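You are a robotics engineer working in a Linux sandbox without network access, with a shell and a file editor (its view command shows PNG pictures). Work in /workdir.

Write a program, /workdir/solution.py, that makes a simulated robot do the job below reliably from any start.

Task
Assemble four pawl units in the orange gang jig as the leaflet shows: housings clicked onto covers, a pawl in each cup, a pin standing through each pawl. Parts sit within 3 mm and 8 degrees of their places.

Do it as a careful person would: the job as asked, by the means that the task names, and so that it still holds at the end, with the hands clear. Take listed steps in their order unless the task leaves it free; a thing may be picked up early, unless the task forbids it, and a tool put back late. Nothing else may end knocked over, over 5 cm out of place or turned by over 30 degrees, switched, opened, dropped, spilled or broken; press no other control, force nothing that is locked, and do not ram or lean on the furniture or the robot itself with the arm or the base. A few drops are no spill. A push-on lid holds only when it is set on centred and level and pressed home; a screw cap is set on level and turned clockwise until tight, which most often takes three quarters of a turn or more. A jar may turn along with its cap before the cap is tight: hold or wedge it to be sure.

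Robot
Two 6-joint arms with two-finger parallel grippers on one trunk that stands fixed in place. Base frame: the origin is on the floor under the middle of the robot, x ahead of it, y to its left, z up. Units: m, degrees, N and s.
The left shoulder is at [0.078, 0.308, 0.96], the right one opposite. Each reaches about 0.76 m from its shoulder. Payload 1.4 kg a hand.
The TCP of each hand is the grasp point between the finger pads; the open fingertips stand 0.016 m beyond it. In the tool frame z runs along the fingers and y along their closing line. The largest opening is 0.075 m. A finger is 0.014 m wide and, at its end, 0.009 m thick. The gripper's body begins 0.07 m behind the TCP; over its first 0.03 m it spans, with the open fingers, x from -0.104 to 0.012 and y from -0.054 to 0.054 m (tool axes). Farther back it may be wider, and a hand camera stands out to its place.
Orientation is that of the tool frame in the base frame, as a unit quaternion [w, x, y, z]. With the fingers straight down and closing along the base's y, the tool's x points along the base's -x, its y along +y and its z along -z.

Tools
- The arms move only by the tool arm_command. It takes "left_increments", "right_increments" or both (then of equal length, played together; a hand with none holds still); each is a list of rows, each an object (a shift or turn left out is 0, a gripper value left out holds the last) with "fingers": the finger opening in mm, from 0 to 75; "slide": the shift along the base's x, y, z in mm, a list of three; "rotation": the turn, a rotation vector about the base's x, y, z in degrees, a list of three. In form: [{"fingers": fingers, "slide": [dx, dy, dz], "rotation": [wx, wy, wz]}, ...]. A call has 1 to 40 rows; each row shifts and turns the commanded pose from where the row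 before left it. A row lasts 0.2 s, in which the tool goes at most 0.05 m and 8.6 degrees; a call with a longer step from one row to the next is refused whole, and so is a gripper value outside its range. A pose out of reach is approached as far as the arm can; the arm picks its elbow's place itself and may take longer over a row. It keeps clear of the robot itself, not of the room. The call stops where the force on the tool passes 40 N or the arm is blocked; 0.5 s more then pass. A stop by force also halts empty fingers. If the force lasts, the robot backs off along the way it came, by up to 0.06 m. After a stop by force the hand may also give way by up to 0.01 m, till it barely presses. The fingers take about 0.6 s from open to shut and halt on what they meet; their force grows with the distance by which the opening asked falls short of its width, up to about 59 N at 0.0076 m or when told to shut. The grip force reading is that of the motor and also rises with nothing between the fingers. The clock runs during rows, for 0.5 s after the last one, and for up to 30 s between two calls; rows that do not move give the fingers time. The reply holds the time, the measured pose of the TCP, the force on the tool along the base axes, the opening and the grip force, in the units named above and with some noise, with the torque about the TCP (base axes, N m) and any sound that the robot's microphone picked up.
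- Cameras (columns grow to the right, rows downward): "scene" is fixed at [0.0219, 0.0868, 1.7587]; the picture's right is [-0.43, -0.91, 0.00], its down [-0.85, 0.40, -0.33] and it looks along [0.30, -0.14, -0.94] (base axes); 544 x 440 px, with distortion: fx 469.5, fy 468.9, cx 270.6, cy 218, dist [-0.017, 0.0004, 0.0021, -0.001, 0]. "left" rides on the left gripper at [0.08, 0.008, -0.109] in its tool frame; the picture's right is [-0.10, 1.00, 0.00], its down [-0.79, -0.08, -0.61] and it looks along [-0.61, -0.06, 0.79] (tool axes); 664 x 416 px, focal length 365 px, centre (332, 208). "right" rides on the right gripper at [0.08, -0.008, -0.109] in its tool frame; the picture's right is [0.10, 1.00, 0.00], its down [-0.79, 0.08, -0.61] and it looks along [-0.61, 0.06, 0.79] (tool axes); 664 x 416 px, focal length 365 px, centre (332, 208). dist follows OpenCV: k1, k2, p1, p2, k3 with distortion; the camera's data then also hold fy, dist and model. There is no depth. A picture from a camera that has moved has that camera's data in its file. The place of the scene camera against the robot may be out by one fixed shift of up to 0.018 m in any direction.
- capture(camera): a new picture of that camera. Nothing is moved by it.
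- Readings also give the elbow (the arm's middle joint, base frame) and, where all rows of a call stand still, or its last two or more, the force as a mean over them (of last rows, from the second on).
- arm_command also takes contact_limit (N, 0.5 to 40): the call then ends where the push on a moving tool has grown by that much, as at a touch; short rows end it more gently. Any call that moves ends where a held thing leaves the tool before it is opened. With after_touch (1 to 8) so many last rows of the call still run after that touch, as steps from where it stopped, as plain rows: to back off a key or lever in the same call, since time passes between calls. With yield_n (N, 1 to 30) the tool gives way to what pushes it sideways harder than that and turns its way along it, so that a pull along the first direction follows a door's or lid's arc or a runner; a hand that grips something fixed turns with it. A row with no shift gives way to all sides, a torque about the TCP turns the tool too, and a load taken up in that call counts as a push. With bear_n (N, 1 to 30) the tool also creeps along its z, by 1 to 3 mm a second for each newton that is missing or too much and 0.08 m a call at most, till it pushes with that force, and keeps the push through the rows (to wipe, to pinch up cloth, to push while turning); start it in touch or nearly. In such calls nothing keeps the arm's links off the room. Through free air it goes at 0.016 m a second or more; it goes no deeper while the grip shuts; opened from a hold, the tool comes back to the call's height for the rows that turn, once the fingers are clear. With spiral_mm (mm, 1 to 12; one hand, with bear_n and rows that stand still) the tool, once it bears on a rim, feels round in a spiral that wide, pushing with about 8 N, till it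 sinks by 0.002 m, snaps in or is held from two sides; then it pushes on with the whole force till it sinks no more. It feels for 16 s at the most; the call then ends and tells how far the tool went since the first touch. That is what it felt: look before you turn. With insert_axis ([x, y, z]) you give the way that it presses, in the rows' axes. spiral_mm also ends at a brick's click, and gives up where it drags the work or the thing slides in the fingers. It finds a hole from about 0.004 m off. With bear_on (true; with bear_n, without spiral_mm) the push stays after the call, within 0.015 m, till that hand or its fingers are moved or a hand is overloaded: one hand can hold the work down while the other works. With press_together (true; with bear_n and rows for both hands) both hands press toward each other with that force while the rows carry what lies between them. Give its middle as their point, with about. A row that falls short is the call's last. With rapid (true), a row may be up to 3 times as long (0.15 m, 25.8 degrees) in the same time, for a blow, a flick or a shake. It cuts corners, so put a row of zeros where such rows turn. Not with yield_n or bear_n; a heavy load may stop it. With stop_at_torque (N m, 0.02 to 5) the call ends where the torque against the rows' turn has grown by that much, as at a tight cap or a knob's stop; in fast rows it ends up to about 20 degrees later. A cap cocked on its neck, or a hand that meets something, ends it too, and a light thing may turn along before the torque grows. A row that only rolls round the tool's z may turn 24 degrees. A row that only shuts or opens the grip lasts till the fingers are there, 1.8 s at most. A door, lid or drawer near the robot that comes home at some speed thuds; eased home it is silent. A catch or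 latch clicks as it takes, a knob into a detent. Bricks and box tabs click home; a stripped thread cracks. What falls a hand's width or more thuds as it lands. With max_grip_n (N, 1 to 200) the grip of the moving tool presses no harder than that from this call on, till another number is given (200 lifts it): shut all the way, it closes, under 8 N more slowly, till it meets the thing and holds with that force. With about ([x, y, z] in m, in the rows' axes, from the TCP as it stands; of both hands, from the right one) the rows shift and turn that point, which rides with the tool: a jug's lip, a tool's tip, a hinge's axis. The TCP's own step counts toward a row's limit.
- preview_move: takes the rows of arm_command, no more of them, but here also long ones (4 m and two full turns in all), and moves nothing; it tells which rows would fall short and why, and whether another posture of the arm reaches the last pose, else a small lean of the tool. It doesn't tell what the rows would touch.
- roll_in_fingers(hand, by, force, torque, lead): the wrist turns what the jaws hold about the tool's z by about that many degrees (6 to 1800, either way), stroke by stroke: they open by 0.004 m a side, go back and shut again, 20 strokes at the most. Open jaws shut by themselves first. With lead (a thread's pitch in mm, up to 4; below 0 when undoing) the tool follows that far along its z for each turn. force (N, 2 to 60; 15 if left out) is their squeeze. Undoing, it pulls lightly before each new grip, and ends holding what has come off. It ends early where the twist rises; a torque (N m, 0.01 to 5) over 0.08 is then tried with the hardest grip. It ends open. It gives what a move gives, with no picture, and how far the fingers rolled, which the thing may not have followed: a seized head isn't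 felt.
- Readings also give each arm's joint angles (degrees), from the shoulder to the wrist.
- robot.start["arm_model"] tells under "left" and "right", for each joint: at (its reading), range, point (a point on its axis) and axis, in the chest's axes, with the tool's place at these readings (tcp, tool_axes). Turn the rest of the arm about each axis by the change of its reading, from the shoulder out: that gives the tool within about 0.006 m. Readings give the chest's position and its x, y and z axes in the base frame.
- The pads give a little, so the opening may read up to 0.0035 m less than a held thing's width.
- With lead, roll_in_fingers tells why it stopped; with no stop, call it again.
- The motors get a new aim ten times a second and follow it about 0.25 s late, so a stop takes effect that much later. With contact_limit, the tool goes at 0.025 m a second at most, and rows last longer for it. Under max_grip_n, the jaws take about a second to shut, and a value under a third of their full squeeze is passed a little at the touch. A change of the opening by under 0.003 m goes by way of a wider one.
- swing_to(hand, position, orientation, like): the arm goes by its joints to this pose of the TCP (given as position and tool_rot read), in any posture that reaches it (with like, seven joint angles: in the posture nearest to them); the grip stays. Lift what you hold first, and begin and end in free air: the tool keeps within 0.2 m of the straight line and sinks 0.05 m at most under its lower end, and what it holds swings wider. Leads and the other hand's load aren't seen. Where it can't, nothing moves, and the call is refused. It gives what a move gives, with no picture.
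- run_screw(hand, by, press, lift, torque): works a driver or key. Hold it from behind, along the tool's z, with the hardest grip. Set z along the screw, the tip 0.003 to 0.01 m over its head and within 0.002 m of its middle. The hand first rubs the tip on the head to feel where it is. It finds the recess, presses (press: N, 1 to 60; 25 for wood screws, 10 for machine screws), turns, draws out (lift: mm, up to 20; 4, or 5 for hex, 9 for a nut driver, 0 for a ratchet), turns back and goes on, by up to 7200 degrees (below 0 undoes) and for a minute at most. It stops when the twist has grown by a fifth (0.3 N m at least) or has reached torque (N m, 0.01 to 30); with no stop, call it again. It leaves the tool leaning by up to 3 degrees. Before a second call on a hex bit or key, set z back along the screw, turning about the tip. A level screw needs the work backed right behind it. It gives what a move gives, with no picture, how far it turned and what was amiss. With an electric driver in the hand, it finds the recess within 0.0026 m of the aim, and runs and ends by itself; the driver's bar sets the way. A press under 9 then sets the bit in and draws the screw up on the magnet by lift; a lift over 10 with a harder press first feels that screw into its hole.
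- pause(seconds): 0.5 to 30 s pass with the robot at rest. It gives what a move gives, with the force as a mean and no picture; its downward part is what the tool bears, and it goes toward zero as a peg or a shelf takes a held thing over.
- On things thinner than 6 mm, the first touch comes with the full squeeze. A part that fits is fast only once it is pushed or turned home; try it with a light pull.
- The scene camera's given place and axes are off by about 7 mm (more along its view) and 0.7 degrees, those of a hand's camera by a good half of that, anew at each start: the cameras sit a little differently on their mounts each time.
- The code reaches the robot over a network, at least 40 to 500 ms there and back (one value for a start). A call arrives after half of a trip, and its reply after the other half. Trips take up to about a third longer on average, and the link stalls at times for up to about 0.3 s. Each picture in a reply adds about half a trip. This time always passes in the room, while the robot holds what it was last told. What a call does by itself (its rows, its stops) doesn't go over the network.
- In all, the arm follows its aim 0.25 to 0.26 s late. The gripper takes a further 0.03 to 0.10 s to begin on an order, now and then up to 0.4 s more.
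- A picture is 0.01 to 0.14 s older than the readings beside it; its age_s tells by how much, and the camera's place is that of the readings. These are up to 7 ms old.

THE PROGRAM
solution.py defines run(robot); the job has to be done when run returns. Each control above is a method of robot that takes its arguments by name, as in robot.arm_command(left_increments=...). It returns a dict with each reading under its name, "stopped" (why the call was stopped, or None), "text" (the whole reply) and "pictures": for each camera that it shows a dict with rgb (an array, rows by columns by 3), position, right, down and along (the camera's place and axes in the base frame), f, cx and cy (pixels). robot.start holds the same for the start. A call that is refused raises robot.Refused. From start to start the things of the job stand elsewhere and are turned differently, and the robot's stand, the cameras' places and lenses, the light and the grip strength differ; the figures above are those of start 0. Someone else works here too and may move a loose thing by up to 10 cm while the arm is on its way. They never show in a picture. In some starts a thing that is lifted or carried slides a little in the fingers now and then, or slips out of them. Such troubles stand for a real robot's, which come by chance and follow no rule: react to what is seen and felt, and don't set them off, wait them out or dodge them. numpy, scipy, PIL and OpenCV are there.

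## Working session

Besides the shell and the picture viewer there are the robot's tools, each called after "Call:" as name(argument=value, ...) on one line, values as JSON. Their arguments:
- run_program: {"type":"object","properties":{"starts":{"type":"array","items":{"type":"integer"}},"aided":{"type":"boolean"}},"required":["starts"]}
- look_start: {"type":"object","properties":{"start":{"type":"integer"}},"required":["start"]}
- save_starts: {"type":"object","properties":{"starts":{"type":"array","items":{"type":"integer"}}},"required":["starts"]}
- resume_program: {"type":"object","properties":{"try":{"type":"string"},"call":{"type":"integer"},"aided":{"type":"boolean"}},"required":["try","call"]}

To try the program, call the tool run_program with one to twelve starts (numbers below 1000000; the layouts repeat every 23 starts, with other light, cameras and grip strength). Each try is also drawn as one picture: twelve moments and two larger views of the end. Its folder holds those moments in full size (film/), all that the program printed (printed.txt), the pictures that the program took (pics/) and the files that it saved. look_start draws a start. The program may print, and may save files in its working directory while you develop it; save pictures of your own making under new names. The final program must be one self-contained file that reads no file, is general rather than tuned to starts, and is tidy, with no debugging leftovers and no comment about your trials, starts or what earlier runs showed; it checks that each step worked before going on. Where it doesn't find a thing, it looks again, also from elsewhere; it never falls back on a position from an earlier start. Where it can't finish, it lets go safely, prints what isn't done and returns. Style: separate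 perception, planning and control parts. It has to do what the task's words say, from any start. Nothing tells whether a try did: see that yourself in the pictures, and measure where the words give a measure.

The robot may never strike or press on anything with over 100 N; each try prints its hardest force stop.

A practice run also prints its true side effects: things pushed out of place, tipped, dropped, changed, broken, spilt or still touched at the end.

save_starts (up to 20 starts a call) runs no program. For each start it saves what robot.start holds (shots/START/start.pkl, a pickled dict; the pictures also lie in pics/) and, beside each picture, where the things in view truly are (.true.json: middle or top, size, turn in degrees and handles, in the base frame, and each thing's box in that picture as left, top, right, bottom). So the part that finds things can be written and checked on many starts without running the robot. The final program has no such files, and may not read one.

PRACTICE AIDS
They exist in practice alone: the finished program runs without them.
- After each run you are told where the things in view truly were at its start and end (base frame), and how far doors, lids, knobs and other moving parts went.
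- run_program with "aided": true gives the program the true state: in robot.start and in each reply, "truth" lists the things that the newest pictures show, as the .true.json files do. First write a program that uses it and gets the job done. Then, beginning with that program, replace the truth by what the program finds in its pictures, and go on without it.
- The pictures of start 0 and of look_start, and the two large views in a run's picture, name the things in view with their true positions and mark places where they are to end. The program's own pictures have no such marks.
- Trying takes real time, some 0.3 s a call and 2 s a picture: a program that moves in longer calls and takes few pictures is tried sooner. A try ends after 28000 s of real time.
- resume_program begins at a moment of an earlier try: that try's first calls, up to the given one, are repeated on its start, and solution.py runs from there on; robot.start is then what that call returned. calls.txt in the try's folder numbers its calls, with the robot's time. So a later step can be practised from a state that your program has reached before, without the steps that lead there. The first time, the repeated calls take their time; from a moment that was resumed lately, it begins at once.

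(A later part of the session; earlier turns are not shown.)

```bash
cd /workdir; cat src/i_job.py src/k_job.py
```

```text
class Lookout:
    """Takes the cameras to where they are needed, and finds things."""

    # The hand's yaw and tilt for a series of pictures from different directions.
    ANGLES = ((0, -10), (50, 10), (-50, 10), (0, 25), (85, -5), (-85, -5), (25, 0))

    def __init__(self, robot):
        self.scene = Scene(robot.start)
        self.arms = {side: Arm(robot, self.scene, side) for side in SIDES}
        self.leads, self.rounds = collections.defaultdict(list), 0

    def use(self, side):
        """An arm, once the other one is out of its way."""
        for other in self.arms.values():
            if other.side != side:
                other.park()
        return self.arms[side]

    def view(self, target, distance, **wishes):
        """A picture of a point, by whichever arm can take it best; None if neither can."""
        plans = {side: plan_view(self.scene, rig, target, distance, **wishes) for side, rig in self.scene.rigs.items()}
        side = min(plans, key=lambda side: plans[side][0] + 3 * self.arms[side].parked
                   - self.scene.rigs[side].outward * target[1] / 100)
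        return self.view_from(side, plans[side][1])

    def view_from(self, side, tool):
        if tool is None:
            return None
        arm = self.use(side)
        if plan_transit(self.scene, arm.rig, tool) is None:
            return None
        arm.travel(tool, fingers=75)
        return arm.look()

    def close_views(self, target, distance, count, first=0):
        """Pictures of a point from several directions."""
        views = []
        for yaw, tilt in np.roll(self.ANGLES, -first, 0)[:count]:
            seen_along = [unit(target - view.pose[:3, 3]) for view in views]
            views += filter(None, [self.view(target, distance, yaw=yaw, tilt=tilt, avoid=seen_along)])
        return views

    def lacks(self, *kinds):
        return any(len(self.scene.all(kind)) < (len(STATIONS) if kind in PARTS else 1) for kind in kinds)

    def sweep(self, places, distance, yaw=0, kinds=None):
        """Looks at places (x, y to the arm's own side) with each arm; given kinds, only while one is lacking."""
        for side, rig in self.scene.rigs.items():
            for x, y in places:
                if kinds is None or self.lacks(*kinds):
                    target = np.array([x, rig.outward * y, 0])
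                    view = self.view_from(side, plan_view(self.scene, rig, target, distance, rig.outward * yaw)[1])
                    if view:
                        discover(self.scene, view)

    def survey(self):
        """Finds the fixtures, covers and housings, and notes where the small parts should be."""
        scene = self.scene
        for arm in self.arms.values():
            discover(scene, arm.look())
        self.sweep(((340, 380), (340, 60), (480, 120), (500, 380), (660, 330), (660, 60)), 340)
        if not scene.one("leaflet"):
            discover_leaflet(scene, scene.views)
        self.search_bench("jig", "strip", "rack", "cover", "housing")
        if self.lacks("jig", "strip", "rack"):
            raise Trouble("the jig, the pawls' strip or the pins' rack was not found")
        self.leads["pawl"] = [apply(scene.one("strip").pose, (-5, y, 10)) for y in (-40, 40)]
        for y in SLOTS:
            scene.put_on(Body("pin", None), scene.one("rack"), flat_pose(0, y, RACK_FLOOR), spread(0.3, (1.5, 1.5, 0)))

    def search_bench(self, *kinds):
        for yaw in (-40, 40):
            self.sweep(grid((300, 450, 600, 740), (0, 220, 440)), 280, yaw + 15 * (self.rounds % 3), kinds)

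    def search_around(self, kind, place):
        if kind == "pawl":
            discover_pawls(self.scene, self.close_views(place, 185, 3, self.rounds), place, 110)
        elif kind == "pin":
            discover_pins(self.scene, self.close_views(place, 185, 2, self.rounds))
        else:
            for yaw, tilt in np.roll(self.ANGLES, -self.rounds, 0)[:3]:
                view = self.lacks(kind) and self.view(place * (1, 1, 0), 300, yaw=yaw, tilt=tilt)
                if view:
                    discover(self.scene, view)

    def search(self, kind, widely):
        """Looks for the unknown parts of a kind where they were last seen or should be, or else all over."""
        leads, self.leads[kind] = self.leads[kind], []
        for place in leads:
            if self.lacks(kind):
                self.search_around(kind, place)
        if not (widely and self.lacks(kind)):
            return
        self.rounds += 1
        if kind == "pawl":
            strip, jig = self.scene.one("strip"), self.scene.one("jig")
            places = [*grid(range(290, 720, 140), range(-420, 600, 140), [10]), jig.pose[:3, 3] + 26 * UP]
            places.sort(key=lambda place: np.linalg.norm(place - [strip.middle, *leads][-1]))
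            for place in [*leads, *apply(strip.pose, grid([0], SLOTS, [10])), *places]:
                if self.lacks(kind):
                    self.search_around(kind, place)
        elif kind == "pin":
            for place in apply(self.scene.one("rack").pose, grid([0], SLOTS, [20])):
                if self.lacks(kind):
                    self.search_around(kind, place)
        else:
            self.search_bench(kind)

    def lose(self, part):
        """Forgets a part, and notes where to look for it."""
        self.leads[part.kind].append(part.middle if part.middle[2] < 70 else part.middle * (1, 1, 0) + 10 * UP)
        self.scene.forget(part)

    def check_doubts(self):
        """Has a good look at each loose part that the latest pictures did not show where it was."""
        for part in [part for part in self.scene.standing() if part.missable and part.misses > 1]:
            views = self.close_views(part.middle, 185 if part.small else 260, 2)
            if views and not any(view.scores.get(part, (0, 0))[0] > part.least_share + 0.1 for view in views):
                self.lose(part)
            part.misses = 0


class Job:
    """Builds the units in the leaflet's order: all covers, all housings, all pawls, all pins."""

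    # How high over its seat a part is lined up, how exactly, and how near to the seat it must then come down.
    ENTRIES = {"cover": (24, 1.4, 2.5), "housing": (17, 1.2, 4), "pawl": (9.5, 0.7, 1.8)}
    # How far a part may end from its seat: sideways and in height (mm), in tilt and in yaw (degrees).
    TOLERANCES = {"cover": (2.6, 1.8, 4, 6.5), "housing": (2.6, 1.5, 4, 6.5), "pawl": (2.7, 1.6, 7, 180),
                  "pin": (2.7, 2.6, 9, 180)}

    def __init__(self, robot):
        self.lookout = Lookout(robot)
        self.scene, self.handler = self.lookout.scene, Handler(self.lookout)
        self.units, self.twists = [{} for _ in STATIONS], collections.Counter()
        self.shunned = []

    def seat(self, kind, station):
        jig = self.scene.one("jig").pose
        if kind in ("cover", "housing"):
            return jig @ flat_pose(*STATIONS[station], SEATS[kind])
        housing = self.units[station]["housing"].pose
        return housing @ flat_pose(*CUP, SEATS[kind], yaw_of(inv(housing) @ jig) / 2)

    def sits_well(self, part, station):
        offset = inv(self.seat(part.kind, station)) @ part.pose
        errors = np.hypot(*offset[:2, 3]), offset[2, 3], tilt_of(offset), yaw_of(offset)
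        return np.all(np.abs(errors) <= self.TOLERANCES[part.kind])

    def open_stations(self, kind):
        """The stations that are ready for a part of this kind."""
        return [station for station, unit in enumerate(self.units) if set(unit) == set(PARTS[:PARTS.index(kind)])]

    def free_stations(self, kind, own=None):
        """The open stations at which no loose part of this kind lies, other than one's `own`."""
        others = [part for part in self.loose(kind) if part is not own]
        return [station for station in self.open_stations(kind)
                if all(apart(other.pose, self.seat(kind, station))[0] > 30 for other in others)]

    def crooked_stations(self):
        """The stations whose pawl sits well, but is turned too far from the jig or from its housing."""
        def crooked(unit):
            turns = [yaw_of(inv(body.pose) @ unit["pawl"].pose) for body in (self.scene.one("jig"), unit["housing"])]
            return np.abs(turns).max() > max(6.3 if "pin" in unit else 5.3, np.ptp(turns) / 2 + 2.5)

        return [station for station, unit in enumerate(self.units) if "pawl" in unit and crooked(unit)]

    def loose(self, kind):
        return [part for part in self.scene.all(kind) if part.loose]

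    def goals(self, part):
        """The ways to leave a part at a free station: (station, pose from the seat), pose and cost of each."""
        ways = [(np.eye(4), 0)]
        if part.kind == "pawl":
            ways = [(pose(drop * UP), (drop / 2.5) ** 2) for drop in (1, 1.8, 2.6, 3.4, 4.2)]
        elif part.kind == "pin":
            ways = [(flat_pose(0, 0, 0, yaw), 0) for yaw in range(0, 360, 15)]
        rows = [((station, way), self.seat(part.kind, station) @ way, cost)
                for station in self.free_stations(part.kind, part) for way, cost in ways]
        return [np.array([row[k] for row in rows], object if k == 0 else float) for k in range(3)]

    def fetch(self, kind):
        """Takes up a loose part and returns the arm and the planned move, or else shoves a pawl."""
        jig = self.scene.one("jig")
        parts = sorted(self.loose(kind), key=lambda part: (part.middle[2] < 30, tilt_of(part.pose) > 12,
                                                           np.linalg.norm(part.middle - jig.middle)))
        for part in parts:
            _, places, costs = self.goals(part)
            move = len(places) and plan_move(self.scene, part, places, costs, self.shunned)
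            if move:
                self.shunned.append((move.side, part.pose @ move.grasp.pose))
                return self.handler.pick(part, move, lambda rig: not move.direct or plan_release(
                    self.scene, rig, places, costs) is not None), move
        if kind == "pawl" and any(self.shove(part, swerves=range(0, 360, 30), depth=5.5) for part in parts):
            return None
        raise Trouble("no %s can be picked up" % kind)

    def shove(self, pawl, **how):
        stroke = plan_shove(self.scene, pawl, self.shunned, **how)
        if stroke:
            self.shunned.append((stroke.side, stroke.start))
            self.handler.shove(pawl, stroke)
        return bool(stroke)

    def set_down(self, arm, wanted=None):
        """Leaves the load at a place on the way, or at any spare place."""
        part, place = arm.rig.held, plan_set_down(self.scene, arm.rig, wanted)
        if place is None:
            raise Trouble("there is no place to leave the %s" % part.kind)
        self.handler.lower(arm, lambda: place, *((13, 0.8, 3) if part.kind == "pin" else (6, 2.5, 4)), tries=3)
        self.handler.release(arm, stroke_after(place))
        if part.kind == "pawl":
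            self.lookout.lose(part)
        else:
            arm.look()

    def insert(self, arm, station, way):
        """Brings the load into its seat; returns whether it got there."""
        kind, unit, snaps = arm.rig.held.kind, self.units[station], arm.snaps

        def place():
            return self.seat(kind, station) @ way

        if kind == "pin":
            return self.handler.thread(arm, place, unit["pawl"], unit["housing"])
        entry, across, play = self.ENTRIES[kind]
        for _ in range(3):
            if not self.handler.lower(arm, place, entry - way[2, 3], across, play, list(unit.values())[-1:]):
                return False
            if kind == "housing":
                self.handler.press(arm)
            if kind != "housing" or arm.snaps > snaps:
                return True
            self.handler.lift(arm, entry)
            self.handler.watch(arm, unit.values(), 1)
        return False

    def deliver(self, arm, move):
        part = arm.rig.held
        labels, places, costs = self.goals(part)
        index = plan_release(self.scene, arm.rig, places, costs) if move.direct else None
        if index is None:
            return self.set_down(arm, None if move.direct else move.goal)
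        station, way = labels[index]
        if not self.insert(arm, station, way):
            raise Trouble("a %s did not go into its place" % part.kind)
        self.handler.release(arm)
        self.units[station][part.kind] = part
        self.examine(station, ["pin", "pawl"] if part.kind == "pin" else [part.kind], arm)

    def find_again(self, kind, station, dropped, views):
        """Finds a part afresh near its seat, in the given pictures and in more from other sides; else None."""
        small = shape_of(kind).small
        noise = spread(0.7, (2, 2, 6)) if small else spread(1.5, 3)
        for count, group in zip((3, 5), dropped_poses(kind, dropped)):
            if small and len(views) < count:
                target = apply(self.seat(kind, station), 12 * UP)
                views += self.lookout.close_views(target, 165, count - len(views), len(views))
            seat = self.seat(kind, station)
            found = views and self.scene.adopt(views, [(kind, seat @ guess, noise) for guess in group],
                                               *((0.68, 40) if kind == "pin" else (0.55, 60)))
            if not found and kind == "pin" and shank_shows(views, seat):
                found = Body(kind, seat)
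                self.scene.put(found, seat, noise)
            if found:
                return found
        return None

    def enter(self, part, station):
        """Counts a part to its unit if it sits well. A pawl does however it is turned, and always under a pin."""
        unit = self.units[station]
        if "pin" in unit or self.sits_well(part, station):
            unit[part.kind], part.loose = part, False
            unit["cover"].buried = "housing" in unit

    def examine(self, station, kinds, arm=None):
        """Checks a station's topmost parts, first with the arm that has just let go there."""
        unit, views = self.units[station], []
        for kind in kinds:
            part = unit.pop(kind)
            dropped = inv(self.seat(kind, station)) @ part.pose
            self.scene.forget(part)
            if arm and not views:
                views.append(self.handler.watch(arm, [body for body in unit.values() if not body.buried], 1))
            found = self.find_again(kind, station, dropped, views)
            if "pin" in unit and not found:
                found = part
                self.scene.put(part, self.seat(kind, station) @ dropped, spread(0.7, 3))
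            if found:
                self.enter(found, station)
            else:
                self.lookout.leads[kind].append(self.seat(kind, station)[:3, 3])
        for kind in set(kinds) - set(unit):
            raise Trouble("a %s does not sit well" % kind)

    def twist(self, station):
        """Turns a pawl right in its cup."""
        pawl = self.units[station]["pawl"]
        self.twists[station] += 1
        start, angle = raised(pawl.pose, 1), np.clip(yaw_of(inv(pawl.pose) @ self.seat("pawl", station)), -25, 25)
        move = Router(self.scene, pawl, start, [start @ flat_pose(0, 0, 0, angle)], 0, (), self.shunned).first_move()
        if not move:
            raise Trouble("a pawl cannot be turned in its cup")
        self.shunned.append((move.side, start @ move.grasp.pose))
        self.examine(station, ["pawl"], self.handler.twist(pawl, move, angle))

    def take_stock(self, kind):
        """Looks for what has gone astray, and all over if no part of this kind is at hand."""
        self.lookout.check_doubts()
        for station in self.free_stations("pin"):
            pin = self.lookout.lacks("pin") and self.find_again("pin", station, np.eye(4), [])
            if pin:
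                self.enter(pin, station)
        for other in PARTS[:max(2, PARTS.index(kind) + 1)]:
            self.lookout.search(other, widely=other == kind and not self.loose(kind))

    def recover(self):
        """Frees both hands: a part that has slipped out is given up for lost, one that is still held is set down."""
        for arm in self.lookout.arms.values():
            rig, part = arm.rig, arm.rig.held
            if part:
                arm.command([{}] * 4)
            if part and arm.lost_hold():
                self.scene.let_go(rig, 1, 3)
                self.lookout.lose(part)
            if not rig.held and rig.tool()[2, 3] < 100:
                arm.fingers(min(75, rig.width + 6))
            if rig.tool()[2, 3] < 100:
                self.handler.lift(arm, 40)
            if rig.held:
                self.handler.watch(arm, force=2)
                self.set_down(arm)

    def advance(self, kind):
        """Takes one step toward a part of this kind at each station; returns whether there was one to take."""
        crooked = [station for station in self.crooked_stations()
                   if self.twists[station] < (12 if "pin" in self.units[station] else 7)]
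        if any(rig.held for rig in self.scene.rigs.values()):
            self.recover()
        elif crooked:
            self.twist(crooked[0])
        elif self.open_stations(kind):
            self.take_stock(kind)
            fetched = self.open_stations(kind) and self.fetch(kind)
            if fetched:
                self.deliver(*fetched)
        else:
            return False
        return True

    def repeat(self, step, tries):
        """Repeats a step while it returns true or runs into trouble, but not into the same one again and again."""
        troubles = collections.Counter()
        for _ in range(tries):
            try:
                if not step():
                    return
                troubles.clear()
            except Trouble as trouble:
                print("Trouble: %s." % trouble)
                troubles[str(trouble)] += 1
                if step != self.recover:
                    self.repeat(self.recover, 3)
                if troubles[str(trouble)] > 3:
                    return

    def assemble(self):
        for kind in PARTS:
            self.repeat(functools.partial(self.advance, kind), 32)

    def report(self):
        for station, unit in enumerate(self.units):
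            missing = [kind for kind in PARTS if kind not in unit]
            if missing:
                print("Not done: station %d lacks its %s." % (station + 1, ", ".join(missing)))
        for station in self.crooked_stations():
            print("Not done: the pawl at station %d is turned wrongly." % (station + 1))

    def run(self):
        self.repeat(self.lookout.survey, 3)
        if not self.lookout.lacks("jig", "strip", "rack"):
            self.assemble()
            for station, unit in enumerate(self.units):
                if "pin" in unit:
                    self.repeat(functools.partial(self.examine, station, ["pin", "pawl"]), 1)
            self.assemble()
        self.repeat(self.recover, 3)
        for arm in self.lookout.arms.values():
            self.repeat(arm.park, 3)
        self.report()


def run(robot):
    Job(robot).run()
```

```bash
cd /workdir; cat src/f_small.py src/a_head.py; cat dev/x4.py; cat dev/wrap.py
```

```text
def dark_spots(scene, views, centre, reach):
    """Points around `centre` that look dark in every view that shows them, likeliest first."""
    points = np.stack(np.meshgrid(*(centre[k] + np.arange(-reach, reach, 2.0) for k in (0, 1)),
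                                  centre[2] + np.arange(-6, 11, 4), indexing="ij"), -1)
    points = points.reshape(len(points), -1, 3)
    votes, count = 0, 0
    for view in views:
        pixels = view.project(points)
        seen = view.shows(pixels)
        votes = votes + seen * np.log(sample(cv2.GaussianBlur(view.material("grey"), (0, 0), 5), pixels) + 0.05)
        count = count + seen
    darkness = np.exp(votes / np.maximum(count, 1)) * (count >= 2)
    points, darkness = points[darkness > 0.45], darkness[darkness > 0.45]
    for body in scene.standing():
        local = apply(inv(body.pose), points)
        if body.kind in ("strip", "rack"):
            darkness[np.hypot(local[:, 0] - BOLT[0], np.abs(local[:, 1]) - BOLT[1]) < 5] = 0
        else:
            distances = body.shape.distance(local)
            darkness *= (distances > (5 if body.kind == "pawl" else 1)) * np.where(distances < 12, 0.6, 1)
    while darkness.any():
        spot = points[darkness.argmax()]
        darkness[np.linalg.norm(points - spot, axis=1) < 9] = 0
        yield spot


def tangent_planes(view, spot):
    """Outward normals of the planes through the camera that touch the dark blob at a spot."""
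    centre, radius = view.project(spot), 14 * view.focal / apply(inv(view.pose), spot)[2]
    rows, columns = np.indices(view.clear.shape)
    near = np.hypot(columns - centre[0], rows - centre[1]) < radius
    labels = ndimage.label(near & view.clear & (view.material("grey") > 0.5))[0]
    label = view.shows(centre) and labels[int(centre[1]), int(centre[0])]
    if not label:
        return np.zeros((0, 3))
    blob, directions = np.argwhere(labels == label)[:, ::-1], circle(0, 0, 1)
    touches = blob[(blob @ directions.T).argmax(0)] + 0.5 * directions
    normals = np.c_[directions, -((touches - view.centre) * directions).sum(1) / view.focal]
    return unit(normals[view.shows(touches + 2 * directions)]) @ view.pose[:3, :3].T


@functools.cache
def all_rotations():
    heights = np.linspace(1, -1, 330)
    leans = turn(UP, 2.39996 * np.arange(330)) @ turn(LEFT, np.arccos(heights))
    return (leans[:, None] @ turn(UP, np.arange(0, 360, 10) * DEG)).reshape(-1, 3, 3)


def pawl_poses(views, spot, count=7):
    """The distinct poses of a pawl whose silhouettes best fill the dark blobs at a spot."""
    planes = [tangent_planes(view, spot) for view in views]
    if sum(len(normals) > 10 for normals in planes) < 2:
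        return []
    normals = np.vstack(planes)
    levels = np.concatenate([own @ (view.pose[:3, 3] - spot) for own, view in zip(planes, views)])
    rotations, corners = all_rotations(), shape_of("pawl").corners
    corners = corners[ConvexHull(corners).vertices]
    gaps = levels - functools.reduce(np.maximum, (rotations @ corner @ normals.T for corner in corners))
    rows, weights = np.c_[normals, np.ones(len(normals))], np.ones_like(gaps)
    for _ in range(3):
        normal_matrix = (weights @ (rows[:, :, None] * rows[:, None]).reshape(-1, 16)).reshape(-1, 4, 4)
        shifts = np.linalg.solve(normal_matrix + np.diag([0.01, 0.01, 0.01, 5]), ((weights * gaps) @ rows)[..., None])
        weights = 1 / (1 + (gaps - shifts[..., 0] @ rows.T) ** 2 / 0.5)
    merit, frames = weights.mean(1), []
    while len(frames) < count and merit.max() > 0.55:
        best = merit.argmax()
        frames.append(pose(spot + shifts[best, :3, 0], rotations[best]))
        merit[(rotations * rotations[best]).sum((1, 2)) > 1 + 2 * np.cos(30 * DEG)] = 0
    return frames


def discover_pawls(scene, views, centre, reach):
    """Enters the unknown pawls that some close views show around a point."""
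    if len(views) < 2:
        return []
    found = []
    for spot in itertools.islice(dark_spots(scene, views, centre, reach), 14):
        if len(scene.all("pawl")) >= len(STATIONS) or any(np.linalg.norm(p.middle - spot) < 11 for p in found):
            continue
        rough = scene.adopt(views, [("pawl", frame, spread(1, 7)) for frame in pawl_poses(views, spot)], 0.45, 100)
        if rough:
            scene.forget(rough)
            pawl = scene.adopt(views, [("pawl", rough.pose @ flat_pose(0, 0, 0, spin), spread(0.8, 7))
                                       for spin in (0, 120, 240)], 0.7, 100)
            if pawl and any(np.linalg.norm(p.middle - pawl.middle) < 6 for p in scene.all("pawl") if p is not pawl):
                scene.forget(pawl)
            elif pawl:
                settle_flat(scene, pawl)
                found.append(pawl)
    return found


def discover_pins(scene, views):
    """Enters the unknown pins that some close views show standing in the rack."""
    for frame in scene.one("rack").pose @ pose(grid([0], SLOTS, [RACK_FLOOR])):
        if views and all(apart(pin.pose, frame)[0] > 10 for pin in scene.all("pin")):
            scene.adopt(views, [("pin", frame, spread(0.4, (1.5, 1.5, 0)))], 0.3, 40)


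def shank_shows(views, seat):
    """Whether most views show a pale streak where the shank of a seated pin leaves its pawl."""
    contrasts, axis = [], apply(seat, np.outer(np.linspace(15, 19, 5), UP))
    for view in views:
        side = unit(np.cross(axis[0] - view.pose[:3, 3], UP))
        lines = axis + np.arange(-1.2, 1.21, 0.2)[:, None, None] * side
        left, middle, right = (sample(view.cue("orange", 0.6), view.project(lines + k * side)).mean(1)
                               for k in (-2.5, 0, 2.5))
        beside = np.maximum(left, right)
        contrasts.append(((middle - beside) / (middle + beside + 30)).max())
    return np.median(contrasts or [0]) > 0.16


def dropped_poses(kind, relative):
    """Groups of guesses, likelier first, at how a part has come to rest that was let go at a pose from its seat."""
    x, y, yaw = *relative[:2, 3], yaw_of(relative)
    leans = [turn(UP, way * DEG) @ turn(LEFT, lean * DEG) @ turn(UP, (yaw - way) * DEG)
             for way, lean in grid(range(0, 360, 30), (16, 33))]
    if kind == "pawl":
        corners = shape_of(kind).corners
        return ([flat_pose(x / 2, y / 2, 0, yaw + spin) for spin in (0, -14, 14)],
                [flat_pose(0, 0, 0, yaw + spin) for spin in range(0, 360, 20)]
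                + [pose(-2 * lean[:, 2] * (1, 1, 0) - (corners @ lean[2]).min() * UP, lean) for lean in leans])
    if kind == "pin":
        floor = SEATS["pawl"] - SEATS["pin"]
        return ([np.eye(4), flat_pose(x, y, floor)],
                [pose(floor * UP - 6 * lean[:, 2] * (1, 1, 0), lean) for lean in leans])
    return ([relative, np.eye(4)],
            [flat_pose(x, y, z, yaw + spin) for z, spin in grid((0, 6, 12, 20), (-12, 0, 12))])


def settle_flat(scene, body):
    """Takes a body that looks nearly level to be level, and one that is nearly on the table to be on it."""
    if tilt_of(body.pose) < 9:
        up = body.pose[2, :3]
        scene.belief.measure([body], np.eye(6)[3:5], np.cross(UP, up)[:2], np.full(2, DEG))
        if abs(body.pose[2, 3]) < 2:
            scene.belief.measure([body], np.r_[up, 0, 0, 0][None], -body.pose[2:3, 3], [0.15])
"""Assemble four pawl units in the orange gang jig.

The file has five parts: geometry, models, perception, planning and control.
Lengths are in millimetres. Poses are 4x4 matrices in the world frame, which is the robot's base
frame lifted to the table top. A twist is (shift, rotation vector) in the axes of its pose.
"""
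import collections
import copy
import functools
import itertools

import cv2
import numpy as np
from scipy import ndimage
from scipy.sparse.csgraph import dijkstra
from scipy.spatial import ConvexHull
from scipy.spatial.transform import Rotation

DEG = np.pi / 180
AHEAD, LEFT, UP = np.eye(3)
SIDES = ("left", "right")


# ============================================================================
# Geometry
# ============================================================================

def skew(v):
    return np.array([[0, -v[2], v[1]], [v[2], 0, -v[0]], [-v[1], v[0], 0]], float)


def unit(vectors):
    vectors = np.asarray(vectors, float)
    return vectors / np.maximum(np.linalg.norm(vectors, axis=-1, keepdims=True), 1e-12)


def turn(axis, angles):
    """Rotation matrices about a unit axis, for one angle in radians or for many."""
    k, angles = skew(axis), np.asarray(angles, float)[..., None, None]
    return np.eye(3) + np.sin(angles) * k + (1 - np.cos(angles)) * (k @ k)


def rot(vector):
    return turn(unit(vector), np.linalg.norm(vector))


def rotvec(frame):
    return Rotation.from_matrix(frame[..., :3, :3]).as_rotvec()


def orthogonal(matrix):
    u, _, vt = np.linalg.svd(matrix)
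    return u @ vt


def angle_about(axis, u, v):
    """The turn about a unit axis that takes direction u to direction v."""
    return np.arctan2(np.cross(u, v) @ axis, np.sum(u * v, -1) - (u @ axis) * (v @ axis))


def pose(position=(0, 0, 0), rotation=np.eye(3)):
    result = np.zeros(np.broadcast_shapes(np.shape(position)[:-1], np.shape(rotation)[:-2]) + (4, 4))
    result[..., :3, :3], result[..., :3, 3], result[..., 3, 3] = rotation, position, 1
    return result


def flat_pose(x, y, z, yaw=0.0):
    return pose((x, y, z), turn(UP, yaw * DEG))


def raised(frame, height):
    return pose(np.multiply.outer(height, UP)) @ frame


def inv(frame):
    back = np.swapaxes(frame[..., :3, :3], -1, -2)
    return pose(-(back @ frame[..., :3, 3:])[..., 0], back)


def apply(frame, points):
    """Carries points through one pose, or through each of many."""
    moved = np.asarray(points, float) @ np.swapaxes(frame[..., :3, :3], -1, -2)
    return moved + (frame[:3, 3] if frame.ndim == 2 else frame[..., None, :3, 3])


def from_twist(twist):
    return pose(twist[:3], rot(twist[3:]))


def to_twist(frame):
    return np.r_[frame[:3, 3], rotvec(frame)]


def adjoint(frame):
    """Carries a twist from the axes of `frame` into its parent's axes."""
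    r = frame[:3, :3]
    return np.block([[r, skew(frame[:3, 3]) @ r], [np.zeros((3, 3)), r]])


def apart(first, second):
    """Distance in millimetres and angle in degrees between two poses."""
    twist = to_twist(inv(first) @ second)
    return np.linalg.norm(twist[:3]), np.linalg.norm(twist[3:]) / DEG


def yaw_of(frame):
    return np.arctan2(frame[1, 0] - frame[0, 1], frame[0, 0] + frame[1, 1]) / DEG


def tilt_of(frame):
    return np.arccos(np.clip(frame[..., 2, 2], -1, 1)) / DEG


def spread(shift, angle):
    """Covariance of a twist from standard deviations in millimetres and degrees."""
    return np.diag(np.r_[np.broadcast_to(shift, 3), np.broadcast_to(angle, 3) * DEG] ** 2)


def grid(*axes):
    """All combinations of the given values, one to a row."""
    return np.array(list(itertools.product(*axes)), float)


def run(robot):
    J=Job(Spy(robot))
    try: J.run()
    except Exception: traceback.print_exc()
    show(J.scene); dump(J,'state.pkl')

# ---- development wrapper ----
import pickle,time,os,traceback,copyreg
np.set_printoptions(precision=2,suppress=True,linewidth=200)
_log=open('log.txt','w')
_N={'calls':0,'pics':0,'t':0.0,'truth':None,'robot':None}
def log(*a): print(f"[{_N['calls']} {_N['t']:.0f}s]",*a,file=_log,flush=True)
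class Spy:
    def __init__(s,r): _N['robot']=r; s.start=r.start; s.Refused=r.Refused
    def __getstate__(s): return {}
    def __setstate__(s,d):
        r=_N['robot']
        if r: s.start=r.start; s.Refused=r.Refused
    def __getattr__(s,k):
        if k.startswith('__'): raise AttributeError(k)
        f=getattr(_N['robot'],k)
        def g(**kw):
            r=f(**kw); _N['calls']+=1; _N['t']=r.get('time',_N['t']); _N.setdefault('last',{}).update(r)
            if r.get('truth'): _N['truth']=r['truth']
            if k!='capture':
                t=r['text']
                if r['stopped'] or any(w in t.lower() for w in('click','thud','short','sound','heard','crack')) or 'bear_n' in kw: log('TEXT',r['stopped'],'|',' / '.join(l for l in t.split('\n') if not l.startswith(('left_','right_','chest','time'))))
            return r
        return g
_obs=Scene.observe
def _observe(s,side,pic):
    t=time.process_time(); rig=s.rigs[side]; pre=rig.camera(); v=_obs(s,side,pic); _N['pics']+=1; n=_N['calls']
    log('look',side,f'{time.process_time()-t:.1f}s','shift',np.round(apart(pre,v.pose),2),' '.join(f'{b.kind[:3]}{x[0]:.2f}/{x[1]:.0f}' for b,x in v.scores.items() if x[1]))
    if SAVE:
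        os.makedirs('ov',exist_ok=True); cv2.imwrite(f'ov/{n:04d}.jpg',overlay(s,v)[:660],[1,88])
    return v
Scene.observe=_observe
_mv=Arm.move
def _move(s,tool,*a,**k):
    p0=s.rig.tool()[:3,3]; r=_mv(s,tool,*a,**k); T=s.rig.tool()
    log('move',s.side[0],tool[:3,3].round(1),'by',round(float(np.linalg.norm(p0-tool[:3,3])),1),'err',(T-tool)[:3,3],'rot',rotvec(T@inv(tool))/DEG,'F',r[s.side+'_wrist_force'],'w',round(s.rig.width,1))
    return r
Arm.move=_move
View.__getstate__=lambda s:{**vars(s),'images':{},'rgb':s.rgb.astype(np.uint8)}
View.__setstate__=lambda s,d:vars(s).update({**d,'rgb':d['rgb'].astype(np.float32)})
Body.__getstate__=lambda s:{k:v for k,v in vars(s).items() if k!='shape'}
def _bs(s,d): vars(s).update(d); s.shape=shape_of(d['kind'])
Body.__setstate__=_bs
class _P(pickle.Pickler):
    def persistent_id(s,o):
        if isinstance(o,type) and globals().get(o.__name__) is o and o.__module__==Scene.__module__: return o.__name__
    def reducer_override(s,o):
        if type(o).__module__==Scene.__module__ and not isinstance(o,(type,tuple,BaseException)) and not callable(o):
            return copyreg._reconstructor,(type(o),object,None),o.__getstate__()
        return NotImplemented
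class _U(pickle.Unpickler):
    def persistent_load(s,n): return globals()[n]
def dump(o,name):
    with open(name,'wb') as f: _P(f).dump(o)
def load(name):
    o=_U(open(name,'rb')).load(); sc=getattr(o,'scene',None)
    if sc:
        for r in sc.rigs.values(): r.open_to(r.width)
    return o
def show(sc):
    for b in sc.bodies: log(' ',b.kind,b.middle.round(1),'z0',round(b.pose[2,3],2),'yaw',round(np.degrees(np.arctan2(b.pose[1,0],b.pose[0,0])),1),'tilt',round(float(tilt_of(b.pose)),1),b.carrier or '')
_cmd=Arm.command; _raw=open('raw.pkl','wb')
def _command(s,rows,**o):
    aim=s.aim; r=_cmd(s,rows,**o)
    pickle.dump(dict(n=_N['calls'],t=r['time'],side=s.side,aim=aim,rows=len(rows),fing=[x['fingers'] for x in rows if 'fingers' in x],read=tool_pose(r,s.side),F=r[s.side+'_wrist_force'],T=r[s.side+'_wrist_torque'],qa=r[s.side+'_joint angles'],q=s.rig.joints,qc=s.rig.chain.posture(aim),held=s.rig.held and s.rig.held.kind,terms=s.lag.terms.copy(),tag=_N.get('tag')),_raw); _raw.flush()
    return r
Arm.command=_command
```

```bash
cd /workdir; cat src/e_scene.py; sed -n '/^class Chain/,$p' src/c_models.py
```

```text
class Scene:
    """All that is known of the table and of the two hands."""

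    def __init__(self, start):
        self.belief, self.bodies, self.views = Belief(), [], []
        self.rigs = {side: Rig(self.belief, start, side) for side in SIDES}

    def all(self, *kinds):
        return [body for body in self.bodies if body.kind in kinds]

    def one(self, kind):
        return next(iter(self.all(kind)), None)

    def standing(self):
        return [body for body in self.bodies if not body.carrier]

    def others(self, view, body):
        """The bodies that may hide this one in a view, or show behind it."""
        carried = (view.rig.hand, view.rig.held) if body.carrier else ()
        return [other for other in (*carried, *self.standing()) if other not in (body, None) and other.kind != "leaflet"]

    def put(self, body, frame, noise, parents=()):
        """Gives a body a new pose, whose error hangs on those of the parents."""
        body.pose = frame
        self.belief.tie(body, noise, parents)
        if body not in self.bodies:
            self.bodies.append(body)

    def put_on(self, body, support, relative, noise):
        self.put(body, support.pose @ relative, noise, [(support, adjoint(inv(relative)))])

    def put_seen(self, body, frame, view, noise):
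        """Enters a body at the height of `frame` on the sight line from a view."""
        to_world = np.kron(np.eye(2), frame[:3, :3])
        ray = frame[:3, 3] - view.pose[:3, 3]
        level = np.diag([1.0, 1, 1, 0, 0, 1])
        level[:3, 2] -= ray / ray[2]
        self.put(body, frame, to_world.T @ noise @ to_world,
                 [(view, to_world.T @ level @ to_world @ adjoint(inv(frame) @ view.pose))])

    def forget(self, body):
        self.bodies.remove(body)
        self.belief.drop(body)

    def bench(self):
        """The near right and far left corner of the bench; a cautious guess while the rack is unknown."""
        rack = self.one("rack")
        return np.add(BENCH, rack.pose[:2, 3]) if rack else np.array([(300, -450), (900, 450)])

    def grab(self, rig, body, grasp):
        """Moves a body into the hand, whose pads have centred it and squared it up."""
        frame, pinch = inv(rig.camera()) @ body.pose @ grasp.pose @ inv(grasp.settled), grasp.pinch
        parents = [(node, -adjoint(inv(frame)) @ matrix) for node, matrix in rig.camera_parents()]
        self.put(body, frame, np.zeros((6, 6)), [(body, np.eye(6)), *parents])
        body.carrier, rig.held, rig.grasp, rig.sureness, rig.sightings = rig.side, body, grasp, 1.0, []
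        self.stir(rig, (0.3, 2, 0.2), (2, 1.5, 2.5))
        self.belief.loosen(body, spread(0, (0, 0, 4 * (body.kind == "pawl"))))
        in_hand = inv(rig.hand.pose) @ body.pose
        closing = in_hand[1, :3]
        square = np.array([AHEAD, LEFT] if abs(closing[2]) > 0.7 else [UP])
        rows = np.vstack([np.r_[closing, np.cross(pinch, closing)], np.c_[0 * square, np.cross(square, closing)]])
        askew = (2.5 if body.kind == "pin" else 0.8) * DEG
        self.belief.measure([body, rig.hand], np.c_[rows, -rows @ adjoint(inv(in_hand))],
                            -np.r_[apply(in_hand, pinch)[1], square @ closing], [0.2] + [askew] * len(square))

    def stir(self, rig, shift, angle):
        """Allows that the held body has moved by so much, in the tool's axes, about where it is pinched."""
        body = rig.held
        lever = adjoint(pose(rig.grasp.pinch, (inv(body.pose) @ rig.hand.pose)[:3, :3]))
        self.belief.loosen(body, lever @ spread(shift, angle) @ lever.T)

    def let_go(self, rig, shift, angle):
        """Leaves the held body where the hand has it, give or take so much."""
        body, rig.held = rig.held, None
        parents = [(node, adjoint(inv(body.pose)) @ matrix) for node, matrix in rig.camera_parents()]
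        self.put(body, rig.camera() @ body.pose, spread(shift, angle), [(body, np.eye(6)), *parents])
        body.carrier = None

    def observe(self, side, picture):
        """Takes a picture in: first the fingers or what they hold, then all that stands in view."""
        rig = self.rigs[side]
        rig.follow(camera_pose(picture) @ inv(rig.mount))
        view = View(picture, rig)
        self.belief.tie(view, spread(0.1, 0.02), rig.camera_parents())
        self.views.append(view)
        if len(self.views) > 16:
            self.belief.drop(self.views.pop(0))
        if not rig.held:
            self.track_hand(view)
        elif rig.held.kind == "pin":
            self.track_tip(view)
        else:
            self.track_load(view)
        view.mask_out([body for body in (rig.hand, rig.held) if body])
        self.track(view, [body for body in self.standing() if worth_tracking(view, body)])
        return view

    def track(self, view, bodies):
        """Fits bodies to a view, leaving out those that the picture doesn't bear out."""
        while bodies:
            fit = Fit(self, [view], bodies)
            view.scores.update({body: (fit.shares[body], fit.lengths[body]) for body in bodies})
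            kept = [body for body in bodies if fit.shares[body] > body.least_share]
            if not any(fit.lengths[body] for body in bodies if body not in kept):
                fit.commit()
                break
            bodies = kept
        for body, (share, length) in view.scores.items():
            if length > (50 if body.small else 130):
                body.misses = body.misses + 1 if share < body.least_share else 0

    def track_hand(self, view):
        """Fits the fingers; while their place is open to doubt, from several starting points."""
        rig, hand = view.rig, view.rig.hand
        self.belief.fade(rig.bloom, np.r_[np.ones(len(CUES)), 0], 0.6)
        doubt = np.sqrt(np.diag(self.belief.of(hand))[:2])
        shifts = grid((-1, 0, 1), (-1, 0, 1)) * doubt if doubt.min() > 1 else np.zeros((1, 2))
        fit = max((Fit(self, [view], [hand], np.r_[np.zeros(6), shift]) for shift in shifts),
                  key=lambda fit: fit.shares[hand])
        view.scores[hand] = fit.shares[hand], fit.lengths[hand]
        if fit.shares[hand] > 0.62:
            fit.commit()

    def track_load(self, view):
        """Fits what the hand holds; where that fits badly, tries whether it has slid or turned in the fingers."""
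        rig, body = view.rig, view.rig.held
        start, cov, pinch = body.pose, self.belief.cov.copy(), pose(rig.grasp.pinch)
        closing = (inv(start) @ rig.hand.pose)[:3, 1]

        def tried(shift, spin=0, swing=0):
            body.pose, self.belief.cov = start, cov.copy()
            self.stir(rig, (shift, shift / 8, shift), (shift, 4 * shift, shift))
            body.pose = start @ pinch @ pose(rotation=rot(swing * DEG * closing) @ turn(UP, spin * DEG)) @ inv(pinch)
            self.belief.loosen(body, spread(0, (0, 0, 5 * shift * (body.kind == "pawl"))))
            fit = Fit(self, [view], [body])
            return fit.shares[body] - shift / 20 - abs(swing) / 300, fit, body.pose, self.belief.cov

        trials = [tried(0)]
        if trials[0][0] < 0.9 * rig.sureness:
            trials.append(tried(0.7))
        if max(trial[0] for trial in trials) < max(0.75 * rig.sureness, 0.45):
            spins = range(-45, 46, 15) if body.kind == "pawl" else [0]
            trials += [tried(1.5, spin, swing) for spin, swing in grid(spins, (-16, 0, 16))]
        length = trials[0][1].lengths[body]
        _, fit, frame, best_cov = max(trials, key=lambda trial: (trial[0] - 0.3) * min(trial[1].lengths[body], length))
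        view.scores[body] = fit.shares[body], fit.lengths[body]
        body.pose, self.belief.cov = start, cov
        if fit.shares[body] > 0.45:
            body.pose, self.belief.cov = frame, best_cov
            fit.commit()
            rig.sureness = (rig.sureness + fit.shares[body]) / 2

    def track_tip(self, view):
        """Fits a held pin by its tip, which alone shows how it has swung, while that is clear of other things."""
        rig, pin, deviations = view.rig, view.rig.held, np.array([0.5, 0.8])
        tip = pin.pose[:3, 3]
        if first_met(view, tip + 1.5 * np.r_[np.eye(3), -np.eye(3)], self.others(view, pin)).max() >= 0:
            return
        rig.sightings = [view, *rig.sightings[:4]]
        offset, merit = tip_offset(rig.sightings, pin)
        if merit > 0.4 and len(rig.sightings) > 1:
            rows = np.c_[np.eye(2), -tip[:2] / tip[2]] @ pin.pose[:3, :3] @ np.eye(3, 6) * view.focal / tip[2]
            if offset @ np.linalg.solve(rows @ self.belief.of(pin) @ rows.T + np.diag(deviations ** 2), offset) > 9:
                self.stir(rig, (0.4, 0.1, 0.4), (2.5, 5, 0))
            self.belief.measure([pin], rows, offset, deviations)
            view.scores[pin] = merit, 0

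    def rest_tip(self, support, levels):
        """Takes a held pin that the newest picture has near one of a body's levels to be standing on it."""
        view = self.views[-1]
        pin = view.rig.held
        relative = inv(support.pose) @ view.pose @ pin.pose
        gap, row = min(np.subtract(levels, relative[2, 3]), key=abs), np.r_[relative[2, :3], 0, 0, 0]
        if abs(gap) < 2.5:
            rows = np.r_[row, row @ adjoint(inv(pin.pose)), -row @ adjoint(inv(relative))]
            self.belief.measure([pin, view, support], rows[None], [gap], [0.4])

    def adopt(self, views, guesses, least_share, least_length):
        """Enters the best of some guesses (kind, pose, noise) at one new body, if the views bear it out."""
        def tried(kind, frame, noise):
            body = Body(kind, frame)
            self.put_seen(body, frame, views[-1], noise)
            return body, Fit(self, views, [body])

        merits = []
        for guess in guesses:
            body, fit = tried(*guess)
            good = fit.shares[body] > least_share and fit.lengths[body] > least_length
            merits.append(good * fit.shares[body] * fit.lengths[body] ** 0.25)
            self.forget(body)
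        if max(merits, default=0) == 0:
            return None
        body, fit = tried(*guesses[np.argmax(merits)])
        fit.commit()
        views[-1].scores[body] = fit.shares[body], fit.lengths[body]
        return body


def tip_offset(views, pin):
    """How many pixels from its expected place a held pin's tip shows, and how clearly.

    The pin mirrors whatever is near, so its outline is sought as any change of colour that stays in
    one place through several views, newest first.
    """
    tip, head = views[0].pixels(apply(pin.pose, np.outer((0, PIN_LENGTH), UP)))
    way, cone = unit(tip - head), views[0].pixels(apply(pin.pose, pin.shape.lumps()[0]))
    normals = arc(0, 0, 1, -90, 90, 9) @ [way, way[::-1] * (1, -1)]
    outline, flank = cone[(cone @ normals.T).argmax(0)], np.outer((1.5, 3, 5, 7, 9), way)
    outline = np.r_[outline[0] - flank, outline, outline[-1] - flank]
    normals = np.pad(normals, ((len(flank), len(flank)), (0, 0)), "edge")
    shifts, merit = grid(np.arange(-8, 8.1, 0.25), np.arange(-9, 9.1, 0.25)), 0
    pixels = outline + shifts[:, None] * ((outline - head) @ way / np.linalg.norm(tip - head))[:, None]
    for age, view in enumerate(views):
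        colours = np.log(cv2.GaussianBlur(view.rgb, (0, 0), 0.6) + 25)
        profile = [sample(colours, pixels + k * normals) for k in (-2.25, -0.75, 0.75, 2.25)]
        inside, across, outside = np.linalg.norm(np.diff(profile, axis=0), axis=-1)
        sharpness = (2 * across - inside - outside) / (2 * across + inside + outside + 0.06)
        sides = np.array([side.mean(1) for side in np.split(sharpness, (7, 12), axis=1)])
        merit += 0.75 ** age * (sides.mean(0) + sides.min(0)) / 2
    best = np.argmax(merit - shifts ** 2 @ (0.001, 0.0015))
    return shifts[best], merit[best]


def worth_tracking(view, body):
    middle = apply(inv(view.pose), body.middle)
    reach = 260 if body.small else 520
    return body.kind != "leaflet" and not body.buried and 20 < middle[2] and np.linalg.norm(middle) < reach + body.shape.radius \
        and view.inside(view.pixels(middle), -body.shape.radius * view.focal / middle[2])


def outline_field(views, material, height, cell):
    """The directions in which a material begins, on a level plane, and the plane's points."""
    xs, ys = np.arange(130, 860, cell), np.arange(-680, 680, cell)
    points = np.stack([*np.meshgrid(xs, ys, indexing="ij"), np.full((len(xs), len(ys)), height)], -1)
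    total, count = 0, 0
    for view in views:
        pixels = view.project(points)
        seen = view.shows(pixels) & (np.linalg.norm(points - view.pose[:3, 3], axis=-1) < 640)
        level = sample(view.material(material), pixels)
        slope = np.stack([ndimage.gaussian_filter(level, 1.2, order=order) for order in ((1, 0), (0, 1))], -1)
        total = total + slope / (np.linalg.norm(slope, axis=-1, keepdims=True) + 0.04) * seen[..., None]
        count = count + seen
    return (total / np.maximum(count, 1)[..., None]).astype(np.float32), points


def find_outlines(views, kind, material, height, cell, yaws, least):
    """Yields places where the pictures show a shape's outline, best first, each as its likeliest poses."""
    field, points = outline_field(views, material, height, cell)
    shape = shape_of(kind)
    rim = shape.rim & (shape.cues == material) & (np.abs(shape.points[:, 2] - height) < 7)
    half = int(np.linalg.norm(shape.points[rim, :2], axis=1).max() / cell) + 2
    padded, scores = np.pad(field, ((half, half), (half, half), (0, 0))), []
    for rotation in turn(UP, yaws * DEG):
        stencil = np.zeros((2 * half + 1, 2 * half + 1, 2), np.float32)
        cells = np.round(shape.points[rim] @ rotation[:2].T / cell).astype(int) + half
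        np.add.at(stencil, tuple(cells.T), -shape.first[rim] @ rotation[:2].T * shape.length[rim, None])
        scores.append(cv2.matchTemplate(padded, stencil, cv2.TM_CCORR) / shape.length[rim].sum())
    scores = np.array(scores)
    for _ in range(6):
        if scores.max() < least:
            return
        place = np.unravel_index(scores.argmax(), scores.shape)[1:]
        near = np.linalg.norm(points - points[place], axis=-1) < 45
        local, frames = scores[:, near], []
        for _ in range(2):
            k, cell_index = np.unravel_index(local.argmax(), local.shape)
            frames.append(flat_pose(*points[near][cell_index, :2], 0, yaws[k]))
            local[np.abs((yaws - yaws[k] + 180) % 360 - 180) < 25] = -1
        scores[:, near] = -1
        yield frames


def is_taken(scene, point, margin):
    """Whether a point on the table lies near the middle of a known shell, or under a fixture."""
    return any(np.linalg.norm((body.middle - point)[:2]) < 45 for body in scene.all("cover", "housing")
               if not body.carrier) or \
        any(body.shape.distance(apply(inv(body.pose), point)) < margin
            for body in scene.all("jig", "strip", "rack", "leaflet"))


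def discover(scene, view):
    """Looks in one view for the fixtures, covers and housings that are still unknown."""
    def on_table(shift, angle):
        return spread((shift, shift, 0.2), (0.15, 0.15, angle))

    if not scene.one("jig"):
        for frames in find_outlines([view], "jig", "orange", PLATE, 6, np.arange(-45, 45, 5), 0.4):
            guesses = [("jig", frames[0] @ flat_pose(0, 0, 0, yaw), on_table(6, 3)) for yaw in (0, 90, 180, 270)]
            if scene.adopt([view], guesses, 0.6, 900):
                break
    if not (scene.one("strip") and scene.one("rack")):
        for frames in find_outlines([view], "strip", "blue", 7, 3, np.arange(-90, 90, 4), 0.55):
            if not is_taken(scene, frames[0][:3, 3], 30):
                scene.adopt([view], [(kind, frames[0], on_table(4, 3)) for kind in ("strip", "rack")
                                     if not scene.one(kind)], 0.6, 200)
    if len(scene.all("cover", "housing")) < 2 * len(STATIONS):
        for like, height, least in (("cover", 17, 0.55), ("housing", 9, 0.3)):
            for frames in find_outlines([view], like, "white", height, 2.5, np.arange(-180, 180, 10), least):
                if not is_taken(scene, frames[0][:3, 3], 15):
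                    scene.adopt([view], [(kind, frame, on_table(4, 6))
                                         for kind in ("cover", "housing") for frame in frames], 0.65, 130)


def discover_leaflet(scene, views):
    for frames in find_outlines(views, "leaflet", "white", 1, 5, np.arange(-30, 31, 3), 0.35):
        if frames[0][0, 3] > 450:
            scene.put(Body("leaflet", frames[0]), frames[0], spread(5, 2))
            return
class Chain:
    """The nominal kinematics of one arm: a slewing joint, three pitch joints, yaw and roll."""

    def __init__(self, start, side):
        model = start["arm_model"][side]
        used = np.linalg.norm(model["axis"], axis=1) > 0.5
        chest = pose(1000 * np.array(start["chest position"]), orthogonal(np.transpose(start["chest axes"])))
        self.home = np.array(model["at"])[used] * DEG
        self.limits = np.array(model["range"])[used].T * DEG
        self.points = apply(chest, 1000 * np.array(model["point"])[used])
        self.axes = unit(np.array(model["axis"])[used] @ chest[:3, :3].T)
        self.tool = chest @ pose(1000 * np.array(model["tcp"]), orthogonal(np.transpose(model["tool_axes"])))
        self.wrist = self.points[4] + self.axes[4] * ((self.points[5] - self.points[4]) @ self.axes[4])

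    def motions(self, joints):
        """How each link has moved from its home pose, for one posture or for many."""
        motion, result = np.eye(4), []
        for axis, point, angle in zip(self.axes, self.points, np.moveaxis(joints - self.home, -1, 0)):
            rotation = turn(axis, angle)
            motion = motion @ pose(point - rotation @ point, rotation)
            result.append(motion)
        return result

    def forward(self, joints):
        return self.motions(joints)[-1] @ self.tool

    def screws(self, joints):
        """A point on each joint's axis, and the axis."""
        motions = self.motions(joints)
        return (np.array([apply(m, point) for m, point in zip(motions, self.points)]),
                np.array([m[:3, :3] @ axis for m, axis in zip(motions, self.axes)]))

    def jacobian(self, joints, point=(0, 0, 0)):
        """How a point of the tool shifts and how the tool turns with each joint, in the base's axes."""
        points, axes = self.screws(joints)
        return np.c_[np.cross(axes, apply(self.forward(joints), point) - points), axes].T

    def fitted(self, tool, angles):
        """The posture that best agrees with rounded readings of the tool's pose and of the joints."""
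        guess, weights = self.forward(angles), np.repeat([DEG, 1], 3)
        misses = np.r_[(tool - guess)[:3, 3], rotvec(tool @ inv(guess))]
        rows = self.jacobian(angles) * weights[:, None]
        return angles + np.linalg.solve(rows.T @ rows + np.eye(6), rows.T @ (misses * weights))

    def inverse(self, tool):
        """The posture for one tool pose or for many; not a number where it is out of reach."""
        slew, pitch, _, _, yaw, roll = self.axes
        base, shoulder, elbow, hand = self.points[:4]
        motion = tool @ inv(self.tool)
        q1 = angle_about(slew, self.wrist - base, motion[..., :3, :3] @ self.wrist + motion[..., :3, 3] - base)
        back = turn(slew, -q1)
        motion = pose(base - back @ base, back) @ motion
        rotation = motion[..., :3, :3]
        pointing = rotation @ roll
        q5 = (np.arcsin(np.clip(pointing @ pitch, -1, 1)) - np.arcsin(roll @ pitch)) \
            * np.sign(np.cross(yaw, roll) @ pitch)
        total = angle_about(pitch, turn(yaw, q5) @ roll, pointing)
        rest = turn(yaw, -q5) @ turn(pitch, -total) @ rotation
        q6 = angle_about(roll, yaw, rest @ yaw)
        reach = rotation @ self.wrist + motion[..., :3, 3] - turn(pitch, total) @ (self.wrist - hand) - shoulder
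        upper, fore = elbow - shoulder, hand - elbow
        cosine = (np.sum(reach ** 2, -1) - upper @ upper - fore @ fore) \
            / (2 * np.linalg.norm(upper) * np.linalg.norm(fore))
        q3 = np.arccos(np.where(np.abs(cosine) <= 1, cosine, np.nan)) - angle_about(pitch, upper, fore)
        q2 = angle_about(pitch, upper + turn(pitch, q3) @ fore, reach)
        joints = self.home + np.stack([q1, q2, q3, total - q2 - q3, q5, q6], -1)
        return (joints + np.pi) % (2 * np.pi) - np.pi

    def posture(self, tool):
        """The posture for one tool pose, with the model's rounding errors worked out."""
        return self.inverse(tool @ inv(self.forward(self.inverse(tool))) @ tool)

    def slack(self, joints):
        """Degrees from the nearest joint limit or the stretched elbow; negative if unreachable."""
        gaps = np.minimum(joints - self.limits[0], self.limits[1] - joints) / DEG
        gaps[..., 2] = (gaps[..., 2] - 8) / 2
        return np.nan_to_num(gaps.min(-1), nan=-90)

    def loads(self, joints):
        """The torque that the links' weight puts on each joint, roughly, in newton metres."""
        points, axes = self.screws(joints)
        masses = ((1, (points[1] + points[2]) / 2, 1.2), (2, (points[2] + points[3]) / 2, 1.0),
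                  (3, points[4], 0.45), (4, points[5], 0.4),
                  (5, apply(self.forward(joints), (-40, 0, -90)), 0.7))
        return sum((np.arange(6) <= link) * (np.cross(centre - points, -0.00981 * mass * UP) * axes).sum(1)
                   for link, centre, mass in masses)
```

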